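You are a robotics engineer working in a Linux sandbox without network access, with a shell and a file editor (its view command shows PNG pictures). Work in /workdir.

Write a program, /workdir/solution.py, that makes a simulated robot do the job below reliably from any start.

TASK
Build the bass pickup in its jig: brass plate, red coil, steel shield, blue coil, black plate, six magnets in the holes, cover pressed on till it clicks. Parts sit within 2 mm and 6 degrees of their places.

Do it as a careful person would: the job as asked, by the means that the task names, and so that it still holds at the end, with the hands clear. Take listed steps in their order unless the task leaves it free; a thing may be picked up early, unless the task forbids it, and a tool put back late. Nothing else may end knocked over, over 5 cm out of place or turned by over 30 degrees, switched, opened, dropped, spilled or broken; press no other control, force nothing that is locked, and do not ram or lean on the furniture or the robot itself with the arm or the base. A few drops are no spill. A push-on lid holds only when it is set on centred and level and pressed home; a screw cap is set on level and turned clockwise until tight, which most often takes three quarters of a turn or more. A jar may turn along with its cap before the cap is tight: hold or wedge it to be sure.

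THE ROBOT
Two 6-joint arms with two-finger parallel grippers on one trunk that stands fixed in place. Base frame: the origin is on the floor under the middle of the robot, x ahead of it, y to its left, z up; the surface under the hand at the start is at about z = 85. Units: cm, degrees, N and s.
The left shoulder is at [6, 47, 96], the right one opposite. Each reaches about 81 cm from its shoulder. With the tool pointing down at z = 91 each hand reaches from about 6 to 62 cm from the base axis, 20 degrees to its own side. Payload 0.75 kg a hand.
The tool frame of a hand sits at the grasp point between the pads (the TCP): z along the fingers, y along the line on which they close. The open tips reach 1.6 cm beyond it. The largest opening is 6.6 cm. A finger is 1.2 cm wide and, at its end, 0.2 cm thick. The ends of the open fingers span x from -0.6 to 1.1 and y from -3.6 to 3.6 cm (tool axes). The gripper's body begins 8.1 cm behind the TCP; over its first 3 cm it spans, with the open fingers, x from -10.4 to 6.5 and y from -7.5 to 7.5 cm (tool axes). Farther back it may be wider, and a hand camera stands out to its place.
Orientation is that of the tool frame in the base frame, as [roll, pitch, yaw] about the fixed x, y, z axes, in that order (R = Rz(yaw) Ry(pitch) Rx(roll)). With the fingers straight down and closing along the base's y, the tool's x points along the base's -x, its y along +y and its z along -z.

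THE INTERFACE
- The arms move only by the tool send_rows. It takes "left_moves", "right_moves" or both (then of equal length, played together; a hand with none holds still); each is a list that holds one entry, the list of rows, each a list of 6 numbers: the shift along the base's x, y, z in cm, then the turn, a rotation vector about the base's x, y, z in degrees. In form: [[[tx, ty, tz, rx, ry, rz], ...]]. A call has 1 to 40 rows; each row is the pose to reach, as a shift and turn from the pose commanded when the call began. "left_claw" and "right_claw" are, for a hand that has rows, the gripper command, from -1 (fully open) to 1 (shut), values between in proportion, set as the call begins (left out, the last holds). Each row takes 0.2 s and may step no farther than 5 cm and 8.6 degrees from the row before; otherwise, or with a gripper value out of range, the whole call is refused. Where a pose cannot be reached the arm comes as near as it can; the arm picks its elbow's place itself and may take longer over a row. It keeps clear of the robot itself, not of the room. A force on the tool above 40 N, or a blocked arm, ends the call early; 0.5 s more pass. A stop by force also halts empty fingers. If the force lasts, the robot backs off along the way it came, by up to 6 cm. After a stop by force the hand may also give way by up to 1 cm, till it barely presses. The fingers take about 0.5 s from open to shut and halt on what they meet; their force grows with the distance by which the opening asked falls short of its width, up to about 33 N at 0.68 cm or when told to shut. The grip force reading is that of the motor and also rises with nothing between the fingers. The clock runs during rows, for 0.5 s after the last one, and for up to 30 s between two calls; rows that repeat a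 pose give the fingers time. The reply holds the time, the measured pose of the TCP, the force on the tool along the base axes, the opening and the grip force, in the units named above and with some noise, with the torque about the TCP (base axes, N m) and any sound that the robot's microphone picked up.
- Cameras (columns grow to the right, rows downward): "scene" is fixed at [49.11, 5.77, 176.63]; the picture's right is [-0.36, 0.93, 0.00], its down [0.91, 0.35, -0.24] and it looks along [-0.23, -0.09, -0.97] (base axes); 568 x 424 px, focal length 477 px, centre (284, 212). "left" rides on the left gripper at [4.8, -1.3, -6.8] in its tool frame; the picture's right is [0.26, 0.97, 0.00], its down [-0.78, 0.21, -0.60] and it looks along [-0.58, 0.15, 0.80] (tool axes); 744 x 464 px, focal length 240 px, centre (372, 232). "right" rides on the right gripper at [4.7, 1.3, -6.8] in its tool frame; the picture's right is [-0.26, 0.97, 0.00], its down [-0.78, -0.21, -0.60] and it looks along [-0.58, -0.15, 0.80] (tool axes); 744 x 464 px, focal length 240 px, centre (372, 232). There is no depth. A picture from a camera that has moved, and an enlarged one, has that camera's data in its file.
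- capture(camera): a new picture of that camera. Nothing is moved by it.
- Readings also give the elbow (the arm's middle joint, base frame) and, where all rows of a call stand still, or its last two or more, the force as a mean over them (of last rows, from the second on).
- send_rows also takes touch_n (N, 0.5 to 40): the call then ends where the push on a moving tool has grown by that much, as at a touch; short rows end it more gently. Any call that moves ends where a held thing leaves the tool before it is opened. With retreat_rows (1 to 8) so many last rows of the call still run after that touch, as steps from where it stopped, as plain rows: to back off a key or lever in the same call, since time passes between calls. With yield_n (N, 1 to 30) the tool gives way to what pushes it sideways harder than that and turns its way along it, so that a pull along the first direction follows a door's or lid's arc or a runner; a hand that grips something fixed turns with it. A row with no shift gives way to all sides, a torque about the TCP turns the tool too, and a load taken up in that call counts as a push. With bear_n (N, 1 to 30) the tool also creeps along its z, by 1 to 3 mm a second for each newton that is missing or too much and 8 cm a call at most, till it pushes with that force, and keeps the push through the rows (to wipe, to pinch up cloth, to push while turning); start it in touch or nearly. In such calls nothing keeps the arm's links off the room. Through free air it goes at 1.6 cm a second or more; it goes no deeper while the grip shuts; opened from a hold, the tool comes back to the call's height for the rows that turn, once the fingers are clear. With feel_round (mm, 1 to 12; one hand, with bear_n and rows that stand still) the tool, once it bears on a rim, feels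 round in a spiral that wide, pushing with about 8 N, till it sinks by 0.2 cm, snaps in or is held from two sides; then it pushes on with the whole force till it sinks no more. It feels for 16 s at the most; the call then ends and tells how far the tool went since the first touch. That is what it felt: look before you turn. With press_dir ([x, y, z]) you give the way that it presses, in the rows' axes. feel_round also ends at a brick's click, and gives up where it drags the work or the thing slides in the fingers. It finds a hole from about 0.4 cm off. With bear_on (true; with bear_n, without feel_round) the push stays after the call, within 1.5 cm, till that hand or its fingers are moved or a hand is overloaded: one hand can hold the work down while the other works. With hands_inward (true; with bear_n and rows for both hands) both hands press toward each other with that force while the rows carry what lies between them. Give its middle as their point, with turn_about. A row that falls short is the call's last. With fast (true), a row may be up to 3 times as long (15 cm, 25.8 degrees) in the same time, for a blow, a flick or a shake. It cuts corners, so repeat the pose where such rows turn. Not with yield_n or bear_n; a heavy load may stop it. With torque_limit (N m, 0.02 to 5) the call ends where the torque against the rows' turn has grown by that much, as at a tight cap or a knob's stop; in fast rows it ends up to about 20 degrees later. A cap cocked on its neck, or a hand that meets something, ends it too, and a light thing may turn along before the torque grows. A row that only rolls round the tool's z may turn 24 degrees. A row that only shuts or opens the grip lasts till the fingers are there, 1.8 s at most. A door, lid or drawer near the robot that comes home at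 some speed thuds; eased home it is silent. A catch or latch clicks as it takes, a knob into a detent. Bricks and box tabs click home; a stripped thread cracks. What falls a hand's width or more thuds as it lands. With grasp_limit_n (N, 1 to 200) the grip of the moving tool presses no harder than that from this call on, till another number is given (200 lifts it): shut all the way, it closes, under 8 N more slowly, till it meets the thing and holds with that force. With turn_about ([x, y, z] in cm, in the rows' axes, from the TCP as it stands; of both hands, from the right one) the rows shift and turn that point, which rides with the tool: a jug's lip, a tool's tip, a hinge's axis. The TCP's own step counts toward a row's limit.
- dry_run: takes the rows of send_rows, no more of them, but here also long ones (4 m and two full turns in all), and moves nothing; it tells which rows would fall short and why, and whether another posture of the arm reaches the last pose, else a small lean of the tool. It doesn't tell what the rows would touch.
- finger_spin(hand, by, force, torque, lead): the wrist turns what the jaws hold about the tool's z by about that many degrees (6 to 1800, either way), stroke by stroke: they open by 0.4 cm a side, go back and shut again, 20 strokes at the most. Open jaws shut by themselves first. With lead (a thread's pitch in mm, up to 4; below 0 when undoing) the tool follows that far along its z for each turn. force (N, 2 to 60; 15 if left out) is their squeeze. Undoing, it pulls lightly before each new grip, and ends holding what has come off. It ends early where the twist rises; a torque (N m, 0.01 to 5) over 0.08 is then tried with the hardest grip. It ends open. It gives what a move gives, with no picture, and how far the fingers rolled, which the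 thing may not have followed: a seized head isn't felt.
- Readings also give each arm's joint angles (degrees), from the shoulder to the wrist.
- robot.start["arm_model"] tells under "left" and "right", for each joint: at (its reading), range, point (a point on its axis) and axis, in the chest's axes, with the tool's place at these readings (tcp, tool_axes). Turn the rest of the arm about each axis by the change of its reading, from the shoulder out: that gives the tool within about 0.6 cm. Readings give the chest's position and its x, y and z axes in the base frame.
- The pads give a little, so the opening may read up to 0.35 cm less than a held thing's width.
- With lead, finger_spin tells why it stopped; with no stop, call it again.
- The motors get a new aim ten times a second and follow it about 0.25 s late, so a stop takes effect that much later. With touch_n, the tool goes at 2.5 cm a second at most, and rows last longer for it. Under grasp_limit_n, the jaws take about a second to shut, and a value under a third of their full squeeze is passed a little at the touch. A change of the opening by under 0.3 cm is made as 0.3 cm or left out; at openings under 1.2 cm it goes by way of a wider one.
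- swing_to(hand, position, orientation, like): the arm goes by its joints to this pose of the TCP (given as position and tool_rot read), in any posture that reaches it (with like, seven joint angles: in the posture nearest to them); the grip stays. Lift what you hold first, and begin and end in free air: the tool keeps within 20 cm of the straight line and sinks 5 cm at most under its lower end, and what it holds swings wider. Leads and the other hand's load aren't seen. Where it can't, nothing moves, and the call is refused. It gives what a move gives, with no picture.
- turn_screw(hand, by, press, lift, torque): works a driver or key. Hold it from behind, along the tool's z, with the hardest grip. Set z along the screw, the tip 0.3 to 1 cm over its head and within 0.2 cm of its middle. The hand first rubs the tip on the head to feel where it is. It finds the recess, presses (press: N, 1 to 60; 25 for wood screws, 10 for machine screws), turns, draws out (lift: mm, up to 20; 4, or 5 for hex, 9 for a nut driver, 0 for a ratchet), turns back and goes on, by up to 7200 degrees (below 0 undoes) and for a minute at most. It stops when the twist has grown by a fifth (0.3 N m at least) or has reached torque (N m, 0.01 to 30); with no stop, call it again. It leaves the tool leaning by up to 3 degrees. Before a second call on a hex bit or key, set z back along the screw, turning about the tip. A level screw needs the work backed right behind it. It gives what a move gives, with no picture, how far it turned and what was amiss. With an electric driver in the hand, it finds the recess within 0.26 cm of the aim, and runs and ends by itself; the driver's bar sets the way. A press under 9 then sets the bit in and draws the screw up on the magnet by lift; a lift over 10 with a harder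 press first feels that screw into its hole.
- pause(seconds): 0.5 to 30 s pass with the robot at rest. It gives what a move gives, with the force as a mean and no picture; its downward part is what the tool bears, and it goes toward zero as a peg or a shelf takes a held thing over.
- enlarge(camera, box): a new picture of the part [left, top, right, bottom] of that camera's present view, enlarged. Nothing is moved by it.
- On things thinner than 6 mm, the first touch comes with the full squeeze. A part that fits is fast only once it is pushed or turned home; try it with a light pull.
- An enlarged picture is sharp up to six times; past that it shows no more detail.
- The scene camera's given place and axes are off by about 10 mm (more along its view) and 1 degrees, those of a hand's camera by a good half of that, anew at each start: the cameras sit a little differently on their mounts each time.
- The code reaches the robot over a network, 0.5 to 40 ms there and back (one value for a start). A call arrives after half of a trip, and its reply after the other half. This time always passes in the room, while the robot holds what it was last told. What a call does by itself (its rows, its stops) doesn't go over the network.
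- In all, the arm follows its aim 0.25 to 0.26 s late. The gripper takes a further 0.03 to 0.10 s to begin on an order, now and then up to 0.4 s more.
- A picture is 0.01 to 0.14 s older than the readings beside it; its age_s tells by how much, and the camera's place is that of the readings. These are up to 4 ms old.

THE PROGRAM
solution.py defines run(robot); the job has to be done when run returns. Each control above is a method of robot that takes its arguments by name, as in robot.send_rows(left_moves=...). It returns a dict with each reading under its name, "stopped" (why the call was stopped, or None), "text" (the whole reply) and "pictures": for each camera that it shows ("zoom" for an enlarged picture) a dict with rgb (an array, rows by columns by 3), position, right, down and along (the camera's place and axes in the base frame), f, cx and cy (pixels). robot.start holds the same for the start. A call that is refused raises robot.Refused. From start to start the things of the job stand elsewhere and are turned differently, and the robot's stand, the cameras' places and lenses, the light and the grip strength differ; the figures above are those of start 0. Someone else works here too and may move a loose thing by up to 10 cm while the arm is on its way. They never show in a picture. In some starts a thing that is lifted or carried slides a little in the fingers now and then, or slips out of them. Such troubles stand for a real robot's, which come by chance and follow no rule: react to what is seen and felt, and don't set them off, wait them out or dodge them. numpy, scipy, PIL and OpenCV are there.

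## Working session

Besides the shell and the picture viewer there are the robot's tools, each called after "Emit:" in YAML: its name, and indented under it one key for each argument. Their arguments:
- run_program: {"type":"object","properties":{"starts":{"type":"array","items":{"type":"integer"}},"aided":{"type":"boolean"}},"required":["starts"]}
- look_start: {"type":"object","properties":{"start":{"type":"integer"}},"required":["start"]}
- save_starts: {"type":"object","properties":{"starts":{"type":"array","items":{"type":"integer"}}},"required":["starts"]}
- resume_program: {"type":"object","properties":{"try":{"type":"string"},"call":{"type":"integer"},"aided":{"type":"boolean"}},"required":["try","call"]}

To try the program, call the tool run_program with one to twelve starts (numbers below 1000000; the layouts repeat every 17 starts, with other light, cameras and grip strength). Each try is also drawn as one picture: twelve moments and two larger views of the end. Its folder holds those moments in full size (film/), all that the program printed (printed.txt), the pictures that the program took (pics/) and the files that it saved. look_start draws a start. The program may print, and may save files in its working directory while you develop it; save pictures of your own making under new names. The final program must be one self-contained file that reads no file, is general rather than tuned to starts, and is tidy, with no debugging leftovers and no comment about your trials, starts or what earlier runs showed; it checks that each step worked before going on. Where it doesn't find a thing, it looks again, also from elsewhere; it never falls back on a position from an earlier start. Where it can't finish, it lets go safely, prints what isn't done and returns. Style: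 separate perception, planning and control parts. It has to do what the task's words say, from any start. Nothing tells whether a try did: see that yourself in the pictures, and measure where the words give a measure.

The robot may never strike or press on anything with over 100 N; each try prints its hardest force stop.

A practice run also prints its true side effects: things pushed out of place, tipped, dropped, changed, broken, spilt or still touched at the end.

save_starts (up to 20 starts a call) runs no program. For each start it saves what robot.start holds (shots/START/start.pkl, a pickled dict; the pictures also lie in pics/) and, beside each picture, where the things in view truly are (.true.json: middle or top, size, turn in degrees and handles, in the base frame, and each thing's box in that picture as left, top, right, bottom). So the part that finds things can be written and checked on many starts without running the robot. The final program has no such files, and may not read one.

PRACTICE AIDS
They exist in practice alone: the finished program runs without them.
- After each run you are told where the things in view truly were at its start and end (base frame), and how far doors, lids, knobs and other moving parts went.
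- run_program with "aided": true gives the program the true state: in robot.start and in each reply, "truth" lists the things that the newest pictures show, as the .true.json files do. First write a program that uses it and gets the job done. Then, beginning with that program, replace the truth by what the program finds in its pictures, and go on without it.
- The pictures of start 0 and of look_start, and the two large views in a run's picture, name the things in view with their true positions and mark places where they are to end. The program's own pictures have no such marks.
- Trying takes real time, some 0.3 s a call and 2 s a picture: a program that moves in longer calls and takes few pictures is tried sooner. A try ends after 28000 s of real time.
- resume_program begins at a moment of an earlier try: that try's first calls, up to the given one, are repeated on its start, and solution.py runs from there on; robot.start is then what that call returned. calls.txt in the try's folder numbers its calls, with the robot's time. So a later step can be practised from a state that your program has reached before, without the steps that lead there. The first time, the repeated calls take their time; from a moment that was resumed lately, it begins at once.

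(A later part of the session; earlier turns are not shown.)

```bash
cd /workdir && ls && ls src dev && wc -l src/* && cat dev/build.sh dev/hooks.py
```

```text
__pycache__
dev
pics
runs
shots
solution.py
src
start0
dev:
G.json
T10.pkl
a.png
an1.py
an10.py
an12.py
an13.py
an14.py
an2.py
an3.py
an4.py
an5.py
b.png
ba.pkl
ba.py
build.sh
c.png
cams.pkl
common.py
ctl0.py
exp10.py
exp11.py
exp8.py
exp9.py
exp_head.py
fing.py
hooks.py
kin.py
ls5.py
m0.pkl
mont.py
only.py
pic.py
plot.py
rect.py
sheet0.png
sheet1.png
show.py
t1.py
t10.py
t2.py
t3.py
t4.py
t5.py
t6.py
t7.py
t8.py
t9.py
v1.py

src:
a_geo.py
b_shapes.py
c_vision.py
d_scene.py
e_eye.py
e_stock.py
f_plan.py
g_arm.py
h_hand.py
i_job.py
   83 src/a_geo.py
  162 src/b_shapes.py
  300 src/c_vision.py
   99 src/d_scene.py
   98 src/e_eye.py
   58 src/e_stock.py
   94 src/f_plan.py
  235 src/g_arm.py
  180 src/h_hand.py
  148 src/i_job.py
 1457 total
#!/bin/bash
# usage: dev/build.sh [extra files appended]
cd /workdir; cat src/*.py "$@" > solution.py; python -m py_compile solution.py && wc -l solution.py


# ---- dev hooks ----
import pickle,os,time
np.set_printoptions(precision=2,suppress=True,linewidth=220)
LOG=[];NL=[0];TRUTH=[None];NC=[0];OUT=open('trace.txt','w');SUM=[]
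def say(*a):OUT.write(' '.join(str(x) for x in a)+'\n');OUT.flush()
_print=print
def print(*a):say('##',*a);_print('c%d'%NC[0],*a)
_look=Eye.look
def look(self,things,focus=(),**k):
    pre=dict(things=[(t.name,t.frame,t.doubt) for t in things],focus=[things.index(f) for f in focus if f in things],held=self.held and (self.held.name,self.held.frame,self.held.doubt),state=self.arm.calibration.state.copy(),cov=self.arm.calibration.covariance.copy(),mount=self.mount,side=self.arm.side,opening=self.arm.opening)
    was=self.arm.tool
    ok=_look(self,things,focus,**k);NL[0]+=1
    a=self.arm
    s='  L%d c%d %s ok=%d d=%s'%(NL[0],NC[0],a.side[0],ok,difference(a.tool,was))
    s+=' '+' '.join('%s:%d/%d'%(t.name[:3],t.seen,100*t.support) for t in things if t.seen>100 and(t.support<.55 or t.name=='jig') or t in focus)
    if self.held:s+=' held %d/%d %s'%(self.held.seen,100*self.held.support,difference(self.held.frame,pre['held'][1]))
    for t in focus:
        if t in things:s+=' moved %s'%difference(t.frame,pre['things'][things.index(t)][1])
    say(s)
    v=self.view
    pre.update(q=a.joints,n=NL[0],png=cv2.imencode('.png',v.rgb)[1],camera=v.camera,f=v.focal,c=v.centre,post=[(t.name,t.frame) for t in things],sup=[(t.seen,t.support) for t in things],postheld=self.held and self.held.frame,tool=a.tool,truth=TRUTH[0])
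    pickle.dump(pre,open('look%03d.pkl'%NL[0],'wb'))
    return ok
Eye.look=look
_lc=Eye.look_closer
def lc(self,thing,*a):
    f=thing.frame;_lc(self,thing,*a);say('  closer',thing.name,'%d/%d'%(thing.seen,100*thing.support),difference(thing.frame,f))
Eye.look_closer=lc
_send=Arm.send
def send(self,aims,opening=None,**o):
    b=(self.aim.copy(),self.joints.copy(),self.lead.copy())
    try:_send(self,aims,opening,**o)
    finally:
        LOG.append(dict(side=self.side,before=b,aims=np.array(aims),q=self.joints,lead=self.lead,f=self.reading('force'),m=self.reading('torque'),t=self.reply['time'],text=self.reply['text'],c=NC[0]))
        x='|'.join(l for l in self.reply['text'].split('\n') if not l.startswith(('left_','right_','chest','time','left joints allow','right joints allow')))
        if x or o:say('  !! c%d'%NC[0],o.get('bear_n',''),self.reply['stopped'],x)
        if opening==0:say('  shut: opening %.2f force %.1f'%(self.opening,self.reading('grasp_force')))
Arm.send=send
def _steer(name):
    f=getattr(Hand,name)
    def g(self,local,goal,*a,**k):
        n=len(LOG);f(self,local,goal,*a,**k);say('  '+name,*a[:1],'n=%d'%(len(LOG)-n),difference(goal,self.arm.tool@local),'B'*self.arm.blocked)
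    setattr(Hand,name,g)
_steer('settle');_steer('sink')
def _wrap(C,name,res=False):
    f=getattr(C,name)
    def g(self,*a,**k):
        if not res:say('==',name,*[x.name if isinstance(x,Thing) else '%s tilt %.0f'%(x.side,180-lean_of(x.hold)) if isinstance(x,Grip) else '' for x in a],'c%d t=%d'%(NC[0],LOG[-1]['t']))
        r=f(self,*a,**k)
        if res:say('=>',name,r)
        if name=='take':SUM.append(' '+a[0].name[:3]+':')
        if name=='enter':SUM.append('x' if r.max()>=.25 else 'o')
        if name=='wiggle':SUM.append('w')
        if name=='inspect' and not r:SUM.append('!')
        return r
    setattr(C,name,g)
for n in('take','insert','press','wiggle','set_down'):_wrap(Hand,n)
_wrap(Job,'survey');_wrap(Hand,'enter',True);_wrap(Job,'inspect',True)
class Proxy:
    def __init__(s,r):s.r=r;s.start=r.start;s.Refused=r.Refused
    def __getattr__(s,n):
        def f(**k):
            o=getattr(s.r,n)(**k);NC[0]+=1
            if n=='capture':
                TRUTH[0]=o.get('truth')
                if NC[0]<3:say(list(o))
            return o
        return f
_run=run
def run(robot):
    try:_run(Proxy(robot))
    finally:pickle.dump(LOG,open('log.pkl','wb'));_print(''.join(SUM))
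```

```bash
cd /workdir && cat src/a_geo.py src/b_shapes.py src/c_vision.py
```

```text
import copy
from dataclasses import dataclass

import cv2
import numpy as np
from scipy.linalg import block_diag
from scipy.spatial.transform import Rotation


class Trouble(Exception):
    """A step did not work out."""


class Missing(Trouble):
    def __init__(self, thing):
        super().__init__(f'the {thing.name} is not where it was')
        self.thing = thing


# ======================================================================================
# Rigid-body helpers. Poses are 4x4 matrices; lengths are in cm and angles in degrees.
# ======================================================================================

def turn(vector):
    """Rotation matrix of a rotation vector."""
    return cv2.Rodrigues(np.radians(np.asarray(vector, float)))[0]


def turn_vector(matrix):
    return Rotation.from_matrix(matrix).as_rotvec(degrees=True)


def pose(position=(0, 0, 0), rotation=None):
    result = np.eye(4)
    result[:3, 3] = position
    if rotation is not None:
        result[:3, :3] = rotation
    return result


def flat_pose(position, yaw):
    return pose(position, turn([0, 0, yaw]))


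def inverse(frame):
    rotation = frame[:3, :3].T
    return pose(-rotation @ frame[:3, 3], rotation)


def apply(frame, points):
    return np.asarray(points, float) @ frame[:3, :3].T + frame[:3, 3]


def difference(goal, frame):
    """Shift and turn, in the outer axes, that take frame to goal."""
    return np.r_[goal[:3, 3] - frame[:3, 3], turn_vector(goal[:3, :3] @ frame[:3, :3].T)]


def moved(frame, step):
    """Frame shifted and turned about its own origin, in the outer axes."""
    rotation = turn(step[3:]) @ frame[:3, :3] if len(step) > 3 else frame[:3, :3]
    return pose(frame[:3, 3] + step[:3], rotation)


def raised(frame, height):
    return moved(frame, [0, 0, height])


def yaw_of(frame):
    return np.degrees(np.arctan2(frame[1, 0], frame[0, 0]))


def lean_of(frame):
    return np.degrees(np.arccos(np.clip(frame[2, 2], -1, 1)))


def wrap(angle, period=360.0):
    return (angle + period / 2) % period - period / 2


def norm(vector):
    return float(np.linalg.norm(vector))


# ======================================================================================
# What the things look like. A thing's frame sits in the middle of its underside, with x
# along its length and z up.
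# ======================================================================================

BENCH = 85.0
SAMPLE = 0.06                       # spacing of the points along a modelled edge
HOLES = (np.arange(6) - 2.5) * 1.7  # places of the magnet holes along a part
PIN_X, PIN_RADIUS, PIN_TOP = 5.6, 0.2, 2.9
JIG_TOP, FENCE, RAIL_TOP = 1.4, 0.44, 1.3
MAGNET_RADIUS, MAGNET_LENGTH = 0.475, 2.8
SOCKETS = [(x, y, 0.5) for y in (-1.9, 1.9) for x in (-4.0, 0.0, 4.0)]


class Shape:
    """The edges by which a thing is recognised and the blocks with which it hides others."""

    def __init__(self, length, width, height):
        self.size = np.array([length, width, height])
        self.edges = np.zeros((0, 13))  # point, tangent, wall's normal, wall's height, trust, at foot, rounding
        self.blocks = []                # lowest and highest corner

    def add(self, points, tangents, wall, trust, foot_trust, rounding=0.0):
        """Edges that run anticlockwise round a face, with a wall of that height below."""
        count = len(points)
        normals = np.cross(tangents, [0, 0, 1])
        top = np.c_[points, tangents, normals, np.tile([wall, trust, 0, rounding], (count, 1))]
        foot = np.c_[points - [0, 0, wall], tangents, normals, np.tile([-wall, foot_trust, 1, 0], (count, 1))]
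        self.edges = np.vstack([self.edges] + [top] * (trust > 0) + [foot] * (foot_trust > 0))

    def line(self, start, end, wall=0.0, trust=1.0, foot_trust=0.0, rounding=0.0):
        """With rounding, this is the axis of a rod, whose outline shows to the right of it."""
        start, end = np.array(start, float), np.array(end, float)
        count = max(1, round(norm(end - start) / SAMPLE))
        points = start + np.outer((np.arange(count) + 0.5) / count, end - start)
        self.add(points, np.tile((end - start) / norm(end - start), (count, 1)), wall, trust, foot_trust, rounding)

    def arc(self, centre, radius, first=0, last=360, wall=0.0, trust=1.0, foot_trust=0.0):
        count = max(1, round(radius * np.radians(abs(last - first)) / SAMPLE))
        angles = np.radians(first + (last - first) * (np.arange(count) + 0.5) / count)
        outward = np.c_[np.cos(angles), np.sin(angles), np.zeros(count)]
        tangents = np.sign(last - first) * np.cross([0, 0, 1], outward)
        self.add(np.array(centre) + radius * outward, tangents, wall, trust, foot_trust)

    def hole(self, centre, radius, wall, trust=1.0):
        self.arc(centre, radius, 360, 0, wall, trust)

    def outline(self, centre, length, width, corner=0.0, wall=0.0, trust=1.0, foot_trust=0.0):
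        inset = max(corner, 0.08)
        for quarter in range(4):
            frame = flat_pose(centre, 90 * quarter)
            out, along = (length / 2, width / 2) if quarter % 2 == 0 else (width / 2, length / 2)
            self.line(*apply(frame, [[out, inset - along, 0], [out, along - inset, 0]]), wall, trust, foot_trust)
            if corner:
                middle = apply(frame, [out - corner, along - corner, 0])
                self.arc(middle, corner, 90 * quarter, 90 * quarter + 90, wall, trust, foot_trust)

    def block(self, x, y, length, width, foot, top):
        self.blocks.append([[x - length / 2, y - width / 2, foot], [x + length / 2, y + width / 2, top]])

    def post(self, x, y, radius, foot, top):
        self.line((x, y, foot), (x, y, top), rounding=radius)
        self.line((x, y, top), (x, y, foot), rounding=radius)
        self.block(x, y, 1.7 * radius, 1.7 * radius, foot, top)


def layer_shape(height, foot_trust=0.0, stripes=False):
    shape = Shape(12.2, 2.7, height)
    shape.outline((0, 0, height), 12.19, 2.69, 0.53, height, foot_trust=foot_trust)
    shape.block(0, 0, 12.2, 2.7, 0, height)
    for x in HOLES:
        shape.hole((x, 0, height), 0.492, height)
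    for side in (-1, 1):
        shape.hole((side * PIN_X, 0, height), 0.215, height)
        if stripes:
            shape.outline((0, side * 0.97, height), 10.41, 0.58)
    return shape


def brass_shape():
    """Its rim mirrors the light, so the chamfered tips of its pins count for more."""
    shape = Shape(13.2, 3.4, 0.5)
    shape.outline((0, 0, 0.485), 13.19, 3.39, 0, 0.47, 0.6, foot_trust=0.6)
    shape.block(0, 0, 13.2, 3.4, 0, 0.5)
    for side in (-1, 1):
        shape.post(side * PIN_X, 0, PIN_RADIUS, 0.55, PIN_TOP - 0.15)
        shape.arc((side * PIN_X, 0, PIN_TOP - 0.1), PIN_RADIUS, wall=2.3, trust=4.0, foot_trust=1.5)
        shape.arc((side * PIN_X, 0, PIN_TOP), PIN_RADIUS / 2, trust=4.0)
    return shape


def cover_shape():
    shape = Shape(13.0, 3.4, 2.7)
    shape.outline((0, 0, 2.7), 13.03, 3.4, 0.32, 2.7, foot_trust=0.5)
    shape.block(0, 0, 13.0, 3.4, 0, 2.7)
    for x in HOLES:
        shape.hole((x, 0, 2.7), 0.517, 0.15)
    return shape


def magnet_shape():
    shape = Shape(2 * MAGNET_RADIUS, 2 * MAGNET_RADIUS, MAGNET_LENGTH)
    shape.arc((0, 0, MAGNET_LENGTH - 0.08), MAGNET_RADIUS, wall=2.7)
    shape.arc((0, 0, MAGNET_LENGTH), MAGNET_RADIUS - 0.08, trust=0.5)
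    shape.arc((0, 0, MAGNET_LENGTH - 0.08), MAGNET_RADIUS, wall=MAGNET_LENGTH - 0.16, trust=0, foot_trust=1.0)
    shape.post(0, 0, MAGNET_RADIUS, 0.1, MAGNET_LENGTH - 0.1)
    return shape


def jig_shape():
    shape = Shape(17.0, 6.4, JIG_TOP)
    shape.outline((0, 0, JIG_TOP - 0.02), 17.0, 6.38, 0.12, JIG_TOP - 0.15, foot_trust=0.2)
    shape.block(0, 0, 17.0, 6.4, 0, JIG_TOP)
    for end in (-1, 1):
        shape.arc((end * 7.82, 0, JIG_TOP + 0.04), 0.333)
        for side in (-1, 1):
            for x, y, length, width in ((6.845, 1.34, 0.37, 1.57), (6.06, 1.94, 1.19, 0.37)):
                shape.outline((end * x, side * y, JIG_TOP + FENCE - 0.02), length, width, 0, FENCE, 0.3)
                shape.block(end * x, side * y, length, width, JIG_TOP, JIG_TOP + FENCE - 0.02)
    return shape


def magnet_rack_shape():
    shape = Shape(11.6, 6.8, 1.4)
    shape.outline((0, 0, 1.4), 11.6, 6.8, 0, 1.3)
    shape.block(0, 0, 11.6, 6.8, 0, 1.4)
    return shape


SHAPES = {
    'jig': jig_shape(),
    'magnet rack': magnet_rack_shape(),
    'brass plate': brass_shape(),
    'red coil': layer_shape(1.0, stripes=True),
    'steel shield': layer_shape(0.2),
    'blue coil': layer_shape(1.0, stripes=True),
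    'black plate': layer_shape(0.2, foot_trust=1.0),
    'cover': cover_shape(),
    'magnet': magnet_shape(),
}


def finger_shape(opening):
    """The edges of both fingers that a hand camera sees against the bench, in the tool frame."""
    shape = Shape(0, 0, 0)
    for side in (-1, 1):
        place = np.array([[0.714, 0.018, 1.6], [-0.25, 0.018, 1.6], [-1.136, 0.263, -0.9],
                          [0.714, 0.233, 1.6], [1.238, 1.294, -0.9]]) + [0, opening / 2, 0]
        place[:, 1] *= side
        for start, end, first, last in ((0, 1, 0.1, 0.9), (1, 2, 0.05, 1.4), (3, 4, 0.05, 0.85)):
            shape.line(*(place[start] + share * (place[end] - place[start]) for share in (first, last)))
    return shape


def finger_hulls(opening):
    """For each finger, the corners of two solids that together enclose it, in the tool frame."""
    sections = [(1.66, -0.33, 0.79, -0.04, 0.3), (-0.9, -1.24, 1.33, 0.17, 1.4),
                (-2.2, -1.72, 1.55, 0.28, 1.95), (-5.5, -3.0, 2.3, 0.3, 5.8)]
    return [np.array([[x, side * (opening / 2 + y), z] for z, *spans in sections[first:first + count]
                      for x in spans[:2] for y in spans[2:]])
            for side in (-1, 1) for first, count in ((0, 3), (2, 2))]

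# ======================================================================================
# Perception, part 1: fitting modelled edges to pictures.
# ======================================================================================

SPACING = 2.5     # pixels between the places at which an edge is measured
EDGE_NOISE = 1.5  # pixels; generous, since neighbouring measurements err alike
AT_REST = np.array([0.05, 0.05, 0.03, 0.2, 0.2, 0.25])  # the doubt that remains of a loose thing


class Thing:
    """A shape at a pose; doubt is the spread of that pose's shift and turn."""

    def __init__(self, name, frame, doubt=(0, 0, 0, 0, 0, 0), shape=None):
        self.name = name
        self.shape = shape or SHAPES[name]
        self.frame = frame
        self.doubt = np.array(doubt, float)
        self.seen = 0.0     # length of its edges in view at the last fit, in pixels
        self.support = 0.0  # share of that length which the picture bore out

    @property
    def shown(self):
        return self.seen > 30 and self.support > 0.5

    def take_over(self, found):
        self.frame, self.seen, self.support = found.frame, found.seen, found.support
        self.doubt = np.minimum(self.doubt, np.maximum(found.doubt, AT_REST))


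def edge_contrast(rgb):
    """Squared contrast at each pixel, with the edge's direction as a doubled angle."""
    smooth = cv2.GaussianBlur(rgb.astype(np.float32), (0, 0), 0.8)
    scale = 1 / (8 * (40 + 0.4 * cv2.GaussianBlur(smooth.mean(axis=2), (0, 0), 3)))[..., None]
    across = cv2.Sobel(smooth, cv2.CV_32F, 1, 0) * scale
    down = cv2.Sobel(smooth, cv2.CV_32F, 0, 1) * scale
    return np.dstack([(across ** 2 - down ** 2).sum(axis=2), 2 * (across * down).sum(axis=2)])


def edge_field(contrast, blur):
    """Edge directions, all of about equal strength, spread over that many pixels."""
    strength = np.linalg.norm(contrast, axis=2, keepdims=True)
    return cv2.GaussianBlur(contrast / (strength + 0.06 ** 2), (0, 0), blur)


class View:
    """One picture, ready for the search for edges."""

    def __init__(self, picture):
        axes = np.array([picture['right'], picture['down'], picture['along']], float).T
        self.camera = pose(picture['position'], Rotation.from_matrix(axes).as_matrix())
        self.focal = float(picture['f'])
        self.centre = np.array([picture['cx'], picture['cy']], float)
        self.rgb = np.asarray(picture['rgb'], np.uint8)
        self.size = np.array(self.rgb.shape[1::-1])
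        self.free = np.ones(self.rgb.shape[:2], np.uint8)
        self.contrast = edge_contrast(self.rgb)
        self.fields = {}

    def pixels(self, local):
        return self.centre + self.focal * local[..., :2] / np.maximum(local[..., 2:], 0.05)

    def project(self, points, camera):
        return self.pixels(apply(inverse(camera), points))

    def sample(self, image, pixels):
        grid = (pixels - 0.5).astype(np.float32)
        return cv2.remap(image, grid[..., 0], grid[..., 1], cv2.INTER_LINEAR, borderMode=cv2.BORDER_CONSTANT)

    def shows(self, pixels, margin=3):
        inside = np.all((pixels > margin) & (pixels < self.size - margin), axis=-1)
        cells = np.clip(pixels, 0, self.size - 1).astype(int)
        return inside & (self.free[cells[..., 1], cells[..., 0]] > 0)

    def blank(self, corners, camera):
        """Leave out what lies behind the solid with these corners."""
        pixels = np.clip(self.project(corners, camera), -5000, 5000)
        cv2.fillPoly(self.free, [cv2.convexHull(pixels.astype(np.int32))], 0)
        self.fields = {}

    def field(self, blur):
        if blur not in self.fields:
            self.fields[blur] = edge_field(self.contrast * self.free[..., None], blur)
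        return self.fields[blur]

    def nearest_edges(self, pixels, normals, reach):
        """Offset along each normal to the likeliest edge, and how clear that edge is."""
        steps = np.arange(-np.ceil(reach) - 1, np.ceil(reach) + 1.1, 0.5 if reach < 4 else 1.0)
        contrast = self.sample(self.contrast, pixels[:, None] + steps[:, None] * normals[:, None])
        strength = np.sqrt(np.maximum(0, np.einsum('nsk,nk->ns', contrast, doubled(normals))))
        before, here, after = strength[:, :-2], strength[:, 1:-1], strength[:, 2:]
        clear = np.where((here >= before) & (here > after), here ** 2 / (here ** 2 + 0.05 ** 2), 0)
        best = np.argmax(clear * np.sqrt(here) * np.exp(-0.5 * (steps[1:-1] / (0.6 * reach)) ** 2), axis=1)
        rows = np.arange(len(pixels))
        before, here, after = before[rows, best], here[rows, best], after[rows, best]
        between = np.clip(0.5 * (after - before) / (2 * here - before - after + 1e-9), -0.5, 0.5)
        return steps[best + 1] + between * (steps[1] - steps[0]), clear[rows, best]


def doubled(normals):
    return np.stack([normals[..., 0] ** 2 - normals[..., 1] ** 2, 2 * normals[..., 0] * normals[..., 1]], axis=-1)


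def hidden(points, eye, thing, margin):
    """Whether the thing's blocks, grown by the margin, stand between the eye and each point."""
    if not thing.shape.blocks:
        return np.zeros(len(points), bool)
    inward = inverse(thing.frame)
    start = apply(inward, eye)
    rays = apply(inward, points) - start
    blocks = np.array(thing.shape.blocks) + np.outer([-1, 1], [margin, margin, -0.02]) - start
    cuts = blocks[None] / np.where(np.abs(rays) < 1e-9, 1e-9, rays)[:, None, None]
    enter, leave = cuts.min(axis=2).max(axis=2), cuts.max(axis=2).min(axis=2)
    return np.any((enter < leave) & (enter < 1) & (leave > 0), axis=1)


def image_normals(view, camera, points, tangents):
    """Pixels of the points, the edges' normals there and the pixels that one sample spans."""
    pixels = view.project(points, camera)
    along = view.project(points + SAMPLE * tangents, camera) - pixels
    span = np.linalg.norm(along, axis=1) + 1e-9
    return pixels, along[:, ::-1] * [1, -1] / span[:, None], span


def visible_edges(view, camera, thing, others):
    """Points, tangents and weights of the thing's edges that can be told apart in the view."""
    eye = apply(inverse(thing.frame), camera[:3, 3])
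    edges = thing.shape.edges.copy()
    sideways = np.cross(edges[:, 3:6], eye - edges[:, :3])
    edges[:, :3] += edges[:, 12:] * sideways / (np.linalg.norm(sideways, axis=1, keepdims=True) + 1e-9)
    local_camera = inverse(thing.frame) @ camera
    pixels, normals, span = image_normals(view, local_camera, edges[:, :3], edges[:, 3:6])
    wall = np.abs(np.sum(normals * (view.project(edges[:, :3] - np.outer(edges[:, 9], [0, 0, 1]), local_camera)
                                    - pixels), axis=1))
    facing = np.sum(edges[:, 6:9] * (eye - edges[:, :3]), axis=1) > 0
    usable = np.where(edges[:, 11] > 0, facing & ((wall > 3.5) | (edges[:, 10] >= 1)),
                      ~facing | (wall < 0.7) | (wall > 3.5))
    usable &= view.shows(pixels) & (apply(inverse(local_camera), edges[:, :3])[:, 2] > 1)
    chosen = np.flatnonzero(usable)
    travelled = np.cumsum(np.minimum(span[chosen], SPACING)) // SPACING
    edges = edges[chosen[np.diff(travelled, prepend=0) > 0]]
    points = apply(thing.frame, edges[:, :3])
    shown = ~hidden(points, camera[:3, 3], thing, -0.15)
    for other in others:
        if other is not thing:
            shown &= ~hidden(points, camera[:3, 3], other, 0.08)
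    return edges[shown, :3], edges[shown, 3:6], edges[shown, 10]


def pixel_slopes(view, camera, points, normals):
    """How far each point's pixel goes along its normal when the point is shifted."""
    local = apply(inverse(camera), points)
    slope = np.c_[normals, -np.sum(normals * local[:, :2], axis=1) / local[:, 2]] * view.focal / local[:, 2:]
    return slope @ camera[:3, :3].T


def measure(view, camera, frame, edges, reach):
    """Pixel offsets of the edges, their weights, and the offsets' change with a shift of each point."""
    points, tangents = apply(frame, edges[0]), edges[1] @ frame[:3, :3].T
    pixels, normals, _ = image_normals(view, camera, points, tangents)
    offsets, clear = view.nearest_edges(pixels, normals, reach)
    return points, offsets, clear * edges[2], pixel_slopes(view, camera, points, normals)


def motion_slopes(points, slope, centre):
    """Change of each pixel offset with a shift of the points and their turn about the centre."""
    return np.c_[slope, np.radians(np.cross(points - centre, slope))]


def spread(doubt):
    return np.diag(np.maximum(doubt, 1e-4) ** 2)


@dataclass
class Fit:
    """A camera and things as a picture shows them."""
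    camera: np.ndarray
    covariance: np.ndarray
    things: list

    @property
    def seen(self):
        return sum(thing.seen for thing in self.things)

    @property
    def support(self):
        return sum(thing.seen * thing.support for thing in self.things) / max(1.0, self.seen)


def fit(views, camera, covariance, things, blockers=(), reaches=(4, 3, 2, 1.5), start=None):
    """Adjust a camera and copies of the things, within their doubts, till the edges match the views.

    The views share the camera. Start is a first guess for the camera and each thing.
    """
    priors = [camera] + [thing.frame for thing in things]
    frames = list(start or priors)
    things = [copy.copy(thing) for thing in things]
    stiffness = block_diag(np.linalg.inv(covariance), *(np.linalg.inv(spread(thing.doubt)) for thing in things))
    for index, reach in enumerate(reaches):
        for thing, frame in zip(things, frames[1:]):
            thing.frame, thing.seen, thing.support = frame, 0.0, 0.0
        if index in (0, len(reaches) - 2):
            sights = [(number, view, visible_edges(view, frames[0], thing, things + list(blockers)))
                      for number, thing in enumerate(things) for view in views]
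            sights = [sight for sight in sights if len(sight[2][0])]
        if not sights:
            return Fit(camera, covariance, things)
        measured = []
        for number, view, edges in sights:
            points, offsets, weights, slope = measure(view, frames[0], frames[number + 1], edges, reach)
            rows = np.zeros((len(points), len(stiffness)))
            rows[:, :6] = -motion_slopes(points, slope, frames[0][:3, 3])
            rows[:, 6 * number + 6:6 * number + 12] = motion_slopes(points, slope, frames[number + 1][:3, 3])
            measured.append((rows, offsets, weights, edges[2], np.full(len(points), number)))
        rows, offsets, weights, trust, owners = map(np.concatenate, zip(*measured))
        pull = stiffness @ np.concatenate([difference(prior, frame) for prior, frame in zip(priors, frames)])
        step = np.zeros(len(stiffness))
        for width in (0.7, 0.45, 0.3):
            robust = weights / (1 + ((offsets - rows @ step) / (width * reach)) ** 2) ** 2 / EDGE_NOISE ** 2
            information = rows.T @ (rows * robust[:, None]) + stiffness
            step = np.linalg.solve(information, rows.T @ (robust * offsets) + pull)
        frames = [moved(frame, part) for frame, part in zip(frames, step.reshape(-1, 6))]
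    agreed = weights * (np.abs(offsets - rows @ step) < 1.0)
    posterior = np.linalg.inv(information)
    for number, thing in enumerate(things):
        thing.frame = frames[number + 1]
        thing.seen = SPACING * trust[owners == number].sum()
        thing.support = SPACING * agreed[owners == number].sum() / max(thing.seen, SPACING)
        thing.doubt = np.sqrt(np.diag(posterior))[6 * number + 6:6 * number + 12]
    return Fit(frames[0], posterior[:6, :6], things)


def motions_about(centre, steps):
    motions = np.tile(np.eye(4), (len(steps), 1, 1))
    motions[:, :3, :3] = Rotation.from_rotvec(steps[:, 3:], degrees=True).as_matrix()
    motions[:, :3, 3] = centre + steps[:, :3] - motions[:, :3, :3] @ centre
    return motions


def lattice(counts):
    """All integer vectors within the ellipsoid of these half axes."""
    axes = [np.arange(-int(count), int(count) + 1) for count in counts]
    grid = np.stack(np.meshgrid(*axes, indexing='ij'), axis=-1).reshape(-1, len(counts))
    return grid[np.sum((grid / np.maximum(counts, 1e-9)) ** 2, axis=1) <= 1.2]


def likely_motions(view, camera, things, blockers, centre, covariance, count=3):
    """The rigid motions of all the things together, about the centre, that best match the view.

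    The motions that the covariance allows are tried coarsely on blurred edges, the best ever more finely.
    """
    sights = [(thing, visible_edges(view, camera, thing, list(things) + list(blockers))) for thing in things]
    points = np.vstack([apply(thing.frame, edges[0]) for thing, edges in sights])
    tangents = np.vstack([edges[1] @ thing.frame[:3, :3].T for thing, edges in sights])
    trust = np.concatenate([edges[2] for _, edges in sights])
    if len(points) < 10:
        return []
    points, tangents, trust = (part[::1 + len(points) // 260] for part in (points, tangents, trust))
    normals = image_normals(view, camera, points, tangents)[1]
    directions = doubled(normals) * trust[:, None]
    root = np.linalg.cholesky(covariance)
    slopes = motion_slopes(points, pixel_slopes(view, camera, points, normals), centre) @ root
    _, pixel_spread, axes = np.linalg.svd(slopes / np.sqrt(len(points)), full_matrices=False)
    pixel_spread += 1e-6
    per_pixel = axes @ root.T / pixel_spread[:, None]
    pitch = 2.0
    while np.prod(2 * np.floor(3 * pixel_spread / pitch) + 1) > 250000:
        pitch *= 1.15
    trials = lattice(3 * pixel_spread / pitch) * pitch
    while True:
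        field, scores = view.field(0.6 * pitch), []
        for batch in np.array_split(trials, 1 + len(trials) // 2000):
            local = inverse(camera) @ motions_about(centre, batch @ per_pixel)
            landing = view.pixels(points @ local[:, :3, :3].transpose(0, 2, 1) + local[:, None, :3, 3])
            scores.append(np.einsum('mnk,nk->m', view.sample(field, landing), directions))
        scores = np.concatenate(scores) * np.exp(-0.01 * np.sum((trials / pixel_spread) ** 2, axis=1))
        best = []
        while len(best) < (count if pitch <= 2 else 10 * count) and scores.max() > -np.inf:
            best.append(trials[np.argmax(scores)])
            scores[np.linalg.norm(trials - best[-1], axis=1) < 1.5 * pitch] = -np.inf
        if pitch <= 2:
            return list(motions_about(centre, np.array(best) @ per_pixel))
        pitch = max(2.0, pitch / 1.8)
        trials = np.vstack(np.array(best)[:, None] + lattice(1.6 * (3 * pixel_spread > pitch)) * pitch)


def place_camera(views, camera, covariance, things, blockers=()):
    """The best fit of a camera whose pose may be far off."""
    motions = likely_motions(views[-1], camera, things, blockers, camera[:3, 3], covariance)
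    starts = [[inverse(motion) @ camera] + [thing.frame for thing in things] for motion in motions] + [None]
    return max((fit(views, camera, covariance, things, blockers, start=start) for start in starts),
               key=lambda result: result.support)


def place_thing(view, camera, thing, blockers=()):
    """The best fit of a thing whose pose may be far off, seen by a camera whose pose is known."""
    motions = likely_motions(view, camera, [thing], blockers, thing.frame[:3, 3], spread(thing.doubt))
    starts = [[camera, motion @ thing.frame] for motion in motions] + [None]
    return max((fit([view], camera, spread(np.zeros(6)), [thing], blockers, start=start) for start in starts),
               key=lambda result: result.support).things[0]
```

```bash
cd /workdir && cat src/d_scene.py src/e_eye.py src/e_stock.py src/f_plan.py
```

```text
# ======================================================================================
# Perception, part 2: finding a thing anywhere on the bench, by its outline and colour.
# ======================================================================================

PLAN_CORNER, PLAN_SIZE, PLAN_SCALE = np.array([14.0, -52.0]), np.array([58, 100]), 4
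# The ranges of warmth (red over blue) and rosiness (red and blue over green) of each top.
TINTS = {
    'jig': ((0.08, 0.6), (-0.2, 0.1)),
    'magnet rack': ((0.1, 0.6), (-0.15, 0.15)),
    'cover': ((0.0, 0.3), (-0.25, 0.02)),
    'blue coil': ((-1.0, -0.2), (-0.15, 0.25)),
    'red coil': ((0.15, 1.0), (0.11, 1.0)),
    'brass plate': ((0.06, 1.0), (-1.0, -0.02)),
    'black plate': ((-0.15, 0.25), (-0.08, 0.09)),
    'steel shield': ((-0.13, 0.16), (-0.08, 0.08)),
}
FURNISHINGS = ('jig', 'magnet rack')


def plan_of(view, camera, height):
    """The edges in the level plane at that height, as if seen from straight above."""
    cells = np.mgrid[:PLAN_SIZE[0] * PLAN_SCALE, :PLAN_SIZE[1] * PLAN_SCALE].T
    pixels = view.project(np.dstack([PLAN_CORNER + cells / PLAN_SCALE, np.full(cells.shape[:2], height)]), camera)
    shown = cv2.erode(view.shows(pixels).astype(np.uint8), np.ones((3, 3), np.uint8))
    return edge_field(edge_contrast(view.sample(view.rgb, pixels)) * shown[..., None], 0.6)


def candidates(view, camera, shape, foot, count=12):
    """The level poses at which the shape's top edges match best, each with its score."""
    edges = shape.edges[(shape.edges[:, [5, 11]] == 0).all(axis=1) & (np.abs(shape.edges[:, 10] - 1) < 0.5)]
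    lengthwise = np.abs(edges[:, 3]) > 0.9999
    weights = np.where(lengthwise, 0.4 / lengthwise.sum(), 0.6 / np.sum(~lengthwise))[:, None]
    half = int(np.hypot(edges[:, 0], edges[:, 1]).max() * PLAN_SCALE) + 2
    plan = np.pad(plan_of(view, camera, foot + np.median(edges[:, 2])), ((half, half), (half, half), (0, 0)))
    yaws, scores = np.arange(0, 180, 110 // max(half, 25)), []
    for yaw in yaws:
        rotation = turn([0, 0, yaw])[:2, :2]
        cells = np.round(edges[:, :2] @ rotation.T * PLAN_SCALE).astype(int) + half
        template = np.zeros((2 * half + 1, 2 * half + 1, 2), np.float32)
        np.add.at(template, (cells[:, 1], cells[:, 0]), weights * doubled(edges[:, 6:8] @ rotation.T))
        scores.append(cv2.matchTemplate(plan, template, cv2.TM_CCORR))
    best, turned, found = np.max(scores, axis=0), np.argmax(scores, axis=0), []
    for _ in range(count):
        _, score, _, (column, row) = cv2.minMaxLoc(best)
        place = PLAN_CORNER + np.array([column, row]) / PLAN_SCALE
        found.append((score, flat_pose([*place, foot], yaws[turned[row, column]])))
        cv2.circle(best, (column, row), int(2.5 * PLAN_SCALE), -1, -1)
    return found


def colours_along(view, camera, thing, across):
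    """Warmth, rosiness and brightness along two lines, that far to each side of the thing's middle."""
    length, height = thing.shape.size[0], thing.shape.blocks[0][1][2]
    points = [[x, side * across, height] for x in np.linspace(-0.4, 0.4, 16) * length for side in (-1, 1)]
    pixels = view.project(apply(thing.frame, points), camera)
    red, green, blue = view.sample(view.rgb, pixels[None])[0, view.shows(pixels)].astype(float).T
    brightness = np.max([red, green, blue], axis=0)
    return (red - blue) / (brightness + 40), (red - 2 * green + blue) / (brightness + 40), brightness


def likeness(view, camera, thing):
    """How far the colours on a thing and around it are as they should be, from 0 to 1."""
    warmth, rosiness, _ = colours_along(view, camera, thing, 0.97)
    if len(warmth) < 8:
        return 0.0
    (coldest, warmest), (greenest, rosiest) = TINTS[thing.name]
    share = np.mean((coldest < warmth) & (warmth < warmest) & (greenest < rosiness) & (rosiness < rosiest))
    if thing.name in FURNISHINGS:
        around = colours_along(view, camera, thing, thing.shape.size[1] / 2 + 0.8)[0]
        share *= np.mean(np.r_[around < np.median(warmth) - 0.1, 1])
    return share


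def covers(thing, point, margin=0.0):
    """Whether the point lies over or under the thing."""
    return bool(np.all(np.abs(apply(inverse(thing.frame), point)[:2]) < thing.shape.size[:2] / 2 + margin))


def side_by_side(thing, other):
    relative = inverse(other.frame) @ thing.frame
    return abs(relative[0, 3]) < 2.5 and abs(relative[1, 3]) < 34 and abs(wrap(yaw_of(relative), 180)) < 10


def search(view, camera, name, feet, taken):
    """What looks most like the named thing, resting at one of these heights and on nothing taken."""
    best, least = None, 0.2
    for foot in feet:
        for score, frame in candidates(view, camera, SHAPES[name], foot):
            thing = Thing(name, frame, (0.3, 0.3, 0, 0, 0, 2))
            if any(side_by_side(thing, other) for other in taken if other.name not in FURNISHINGS):
                score *= 1.5  # parts most likely still lie in a row in their rack
            if score > least and not any(covers(other, frame[:3, 3], 1.0) for other in taken):
                thing = fit([view], camera, spread(np.zeros(6)), [thing], reaches=(2, 1.5)).things[0]
                score *= likeness(view, camera, thing)
                if score > least:
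                    best, least = thing, score
    return best


# ======================================================================================
# Perception, part 3: a hand's camera, which tells where the hand is and what it holds.
# ======================================================================================

# Doubts of a thing's pose: on the bench in the base's axes, in the hand in the tool's.
ROUGH = np.array([0.5, 0.5, 0, 0, 0, 2.5])
ASTRAY = np.array([0.5, 0.5, 0.6, 3.0, 3.0, 3.0])
RELEASED = np.array([0.1, 0.1, 0.2, 1.2, 1.2, 0.5])
HELD = np.array([0.02, 0.02, 0.02, 0.2, 0.2, 0.1])
GRASPED = np.array([0.15, 0.08, 0.1, 1.5, 2.0, 1.0])
SLID = np.array([0.5, 0.1, 0.4, 2.5, 6.0, 1.5])


def block_corners(thing):
    return [apply(thing.frame, np.array(np.meshgrid(*np.array(block).T)).reshape(3, -1).T * [1.01, 1.05, 1])
            for block in thing.shape.blocks]


class Eye:
    def __init__(self, robot, arm):
        self.robot, self.arm = robot, arm
        self.view = View(robot.start['pictures'][arm.side])
        self.mount = inverse(arm.tool) @ self.view.camera
        self.held = None  # a thing whose pose is given in the tool frame

    @property
    def camera(self):
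        return self.arm.tool @ self.mount

    def capture(self):
        self.view = View(self.robot.capture(camera=self.arm.side)['pictures'][self.arm.side])
        return self.view

    def find_mount(self, views):
        """Work out from the fingers in the views how the camera truly sits on the hand."""
        fingers = [Thing('fingers', np.eye(4), shape=finger_shape(self.arm.opening))]
        orders = [views[first:] + views[:first] for first in range(len(views))]
        best = max((place_camera(order, self.mount, spread(np.full(6, 0.5)), fingers) for order in orders),
                   key=lambda result: result.support)
        if best.support > 0.75:
            self.mount = best.camera
        return best.support > 0.75

    def follow_held(self, things):
        held, to_tool = self.held, inverse(self.arm.tool)
        blockers = [Thing(thing.name, to_tool @ thing.frame) for thing in things if thing.name == 'black plate']
        best = place_thing(self.view, self.mount, held, blockers)
        for doubt in (GRASPED, SLID):
            if best.support < 0.85:
                slid = place_thing(self.view, self.mount, Thing(held.name, held.frame, doubt), blockers)
                best = slid if slid.support > best.support + 0.06 else best
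        held.seen, held.support = best.seen, best.support
        if best.support > 0.45:
            held.frame, held.doubt = best.frame, np.maximum(best.doubt, HELD)
        for corners in block_corners(held):
            self.view.blank(corners, self.mount)

    def look(self, things, focus=()):
        """Correct the hand's pose and those of the things from a new picture; tells whether it made sense."""
        view = self.capture()
        for corners in finger_hulls(self.arm.opening):
            view.blank(corners, self.mount)
        if self.held:
            self.follow_held(things)
        camera, covariance, _ = self.arm.calibration.camera(self.arm.joints, self.mount)
        for thing in things:
            thing.seen = thing.support = 0.0
        near = [thing for thing in things if norm(thing.frame[:2, 3] - camera[:2, 3]) < 30]
        if not near:
            return False
        result = place_camera([view], camera, covariance, near)
        start = [result.camera] + [thing.frame for thing in result.things]
        for number, (thing, found) in enumerate(zip(near, result.things)):
            if found.seen > 30 and (thing in focus or found.support < 0.7 and thing.doubt.max() > 1):
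                others = [other for other in result.things if other is not found]
                again = place_thing(view, result.camera, thing, others)
                if again.support > found.support:
                    start[number + 1] = again.frame
        result = fit([view], camera, covariance, near, reaches=(3, 2, 1.5), start=start)
        for thing, found in zip(near, result.things):
            thing.seen, thing.support = found.seen, found.support
        if sum(thing.seen * thing.support for thing in near if thing.shown) < max(120, 0.3 * result.seen):
            return False
        self.arm.calibration.learn(self.arm.joints, self.mount, result)
        for thing, found in zip(near, result.things):
            if thing.shown:
                thing.take_over(found)
        return True

    def look_closer(self, thing, guess, others):
        """Search the last picture for a thing that may lie anyhow near the guess."""
        found = place_thing(self.view, self.camera, Thing(thing.name, guess, ASTRAY),
                            [other for other in others if other is not thing])
        if found.shown and found.support > thing.support + 0.1:
            thing.doubt = ASTRAY
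            thing.take_over(found)


# ======================================================================================
# Perception, part 4: what lies where.
# ======================================================================================

GREYS = ('black plate', 'steel shield')  # alike but for their brightness


class Stock:
    def __init__(self):
        self.loose = {}    # the jig, the magnet rack and the parts that are yet to be built in
        self.magnets = []  # those that may still stand in their rack
        self.built = []
        self.decoys = []   # finds that a closer look did not bear out

    @property
    def things(self):
        return list(self.loose.values()) + self.magnets + self.built

    @property
    def missing(self):
        done = [thing.name for thing in self.built]
        return [name for name in TINTS if name not in self.loose and name not in done]

    def add(self, thing):
        if thing.name == 'magnet':
            self.magnets.append(thing)
        else:
            self.loose[thing.name] = thing
        if thing.name == 'magnet rack':
            self.magnets = [Thing('magnet', thing.frame @ pose(socket), ROUGH * [1, 1, 0, 0, 0, 0])
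                            for socket in SOCKETS]

    def remove(self, thing):
        self.loose = {name: other for name, other in self.loose.items() if other is not thing}
        self.magnets = [other for other in self.magnets if other is not thing and thing.name != 'magnet rack']

    def complete(self, view, camera, feet):
        """Search the view for what is missing; parts may rest at any of the heights."""
        for name in self.missing:
            taken = list(self.loose.values()) + [decoy for decoy in self.decoys if decoy.name == name]
            thing = search(view, camera, name, [BENCH] if name in FURNISHINGS else feet, taken)
            if thing:
                thing.doubt = ROUGH
                self.add(thing)

    def sort_greys(self, sights):
        """Name the darker of the two grey plates black, going by all views that show both."""
        if all(name in self.loose for name in GREYS):
            plates, lead = [self.loose[name] for name in GREYS], 0.0
            for view, camera in sights:
                black, steel = (colours_along(view, camera, plate, 0.97)[2] for plate in plates)
                if min(len(black), len(steel)) > 8:
                    lead += np.log((steel.mean() + 10) / (black.mean() + 10))
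            if lead < 0:
                for name, plate in zip(GREYS, plates[::-1]):
                    self.add(Thing(name, plate.frame, plate.doubt))


# ======================================================================================
# Planning: how to hold each thing so that one arm can both take it and set it down.
# ======================================================================================

COMFORTABLE, FARTHEST = 56.0, 58.8  # distances of the wrist from the shoulder
WRIST = np.array([0, 0, -20.0])     # in the tool frame
TIP = np.array([0.23, 0, 1.6])      # the middle of the fingertips, in the tool frame
TIP_HALF_WIDTH = 0.48


@dataclass
class Handling:
    """Heights of a thing's underside above its seat, and where the fingertips take it."""
    level: float      # of the seat above the jig's top
    entry: float      # where it meets the fences, the pins or the holes
    release: float    # where it is let go
    tips: float       # of the fingertips above its underside
    leeway: float     # how far it may be off sideways as it enters


HANDLING = {
    'brass plate': Handling(0.0, FENCE, 0.04, 0.1, 0.03),
    'red coil': Handling(0.5, 2.4, 0.1, 0.25, 0.05),
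    'steel shield': Handling(1.5, 1.4, 0.25, -0.15, 0.05),
    'blue coil': Handling(1.7, 1.2, 0.1, 0.25, 0.05),
    'black plate': Handling(2.7, 0.2, 0.08, -0.06, 0.035),
    'magnet': Handling(0.5, 2.4, 1.4, 2.1, 0.05),
    'cover': Handling(0.5, 2.4, 0.4, 1.3, 0.06),
}


@dataclass
class Grip:
    side: str
    hold: np.ndarray  # the tool's pose in the thing's frame
    take_yaw: float   # the thing looks the same turned by these, where it lies and where it goes
    seat_yaw: float
    cost: float


def pointing_down(position, yaw=0.0, tilt=0.0):
    """A tool pose with the fingers down, their tips swung by the tilt toward the yaw's direction."""
    return pose(position, turn([0, 0, yaw]) @ turn([0, -tilt, 0]) @ np.diag([-1.0, 1, -1]))


def tips_at(position, yaw=0.0, tilt=0.0):
    """The same, with the fingertips' lowest corner at the position's height."""
    return raised(pointing_down(position, yaw, tilt), TIP_HALF_WIDTH * np.sin(np.radians(tilt))) @ pose(-TIP)


def spun(frame, yaw):
    return frame @ flat_pose((0, 0, 0), yaw)


def outward_yaw(frame, shoulder, round_thing):
    """The turn that leaves a thing looking the same and its x pointing most nearly away from the shoulder."""
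    away = frame[:2, 3] - shoulder[:2]
    yaw = wrap(np.degrees(np.arctan2(away[1], away[0])) - yaw_of(frame))
    return yaw if round_thing else 180.0 * (abs(yaw) > 90)


def stretch(tool, shoulder):
    return norm(apply(raised(tool, 2.0), WRIST) - shoulder)


def plan_grip(frames, spots, shoulders, round_thing):
    """The arm and the least tilted hold, with the fingertips at one of the spots, that reach the frames."""
    grips = []
    for side, shoulder in shoulders.items():
        yaws = [outward_yaw(frame, shoulder, round_thing) for frame in frames]
        for tilt in range(10 * round_thing, 41, 2):
            for spot in spots:
                hold = tips_at(spot, 0, tilt)
                reach = max(stretch(spun(frame, yaw) @ hold, shoulder) for frame, yaw in zip(frames, yaws))
                if reach < FARTHEST:
                    cost = tilt + max(0, tilt - 30) - 4 * spot[0] + 8 * max(0.0, reach - COMFORTABLE) + 0.1 * reach
                    grips.append(Grip(side, hold, yaws[0], yaws[-1], cost))
    if not grips:
        raise Trouble('it is out of reach')
    return min(grips, key=lambda grip: grip.cost)


def plan_transfer(thing, seat, shoulders):
    magnet = thing.name == 'magnet'
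    tips = max(HANDLING[thing.name].tips, BENCH - thing.frame[2, 3])
    spots = [(-back, 0, tips) for back in ([0.0] if magnet else [1.5, 2.0, 2.5])]
    return plan_grip([thing.frame, seat], spots, shoulders, magnet)


def end_heights(frame, shape, seat):
    """How high above the seat the two ends of a shape at that pose are."""
    return apply(inverse(seat) @ frame, np.outer([1, -1], [shape.size[0] / 2, 0, 0]))[:, 2]
```

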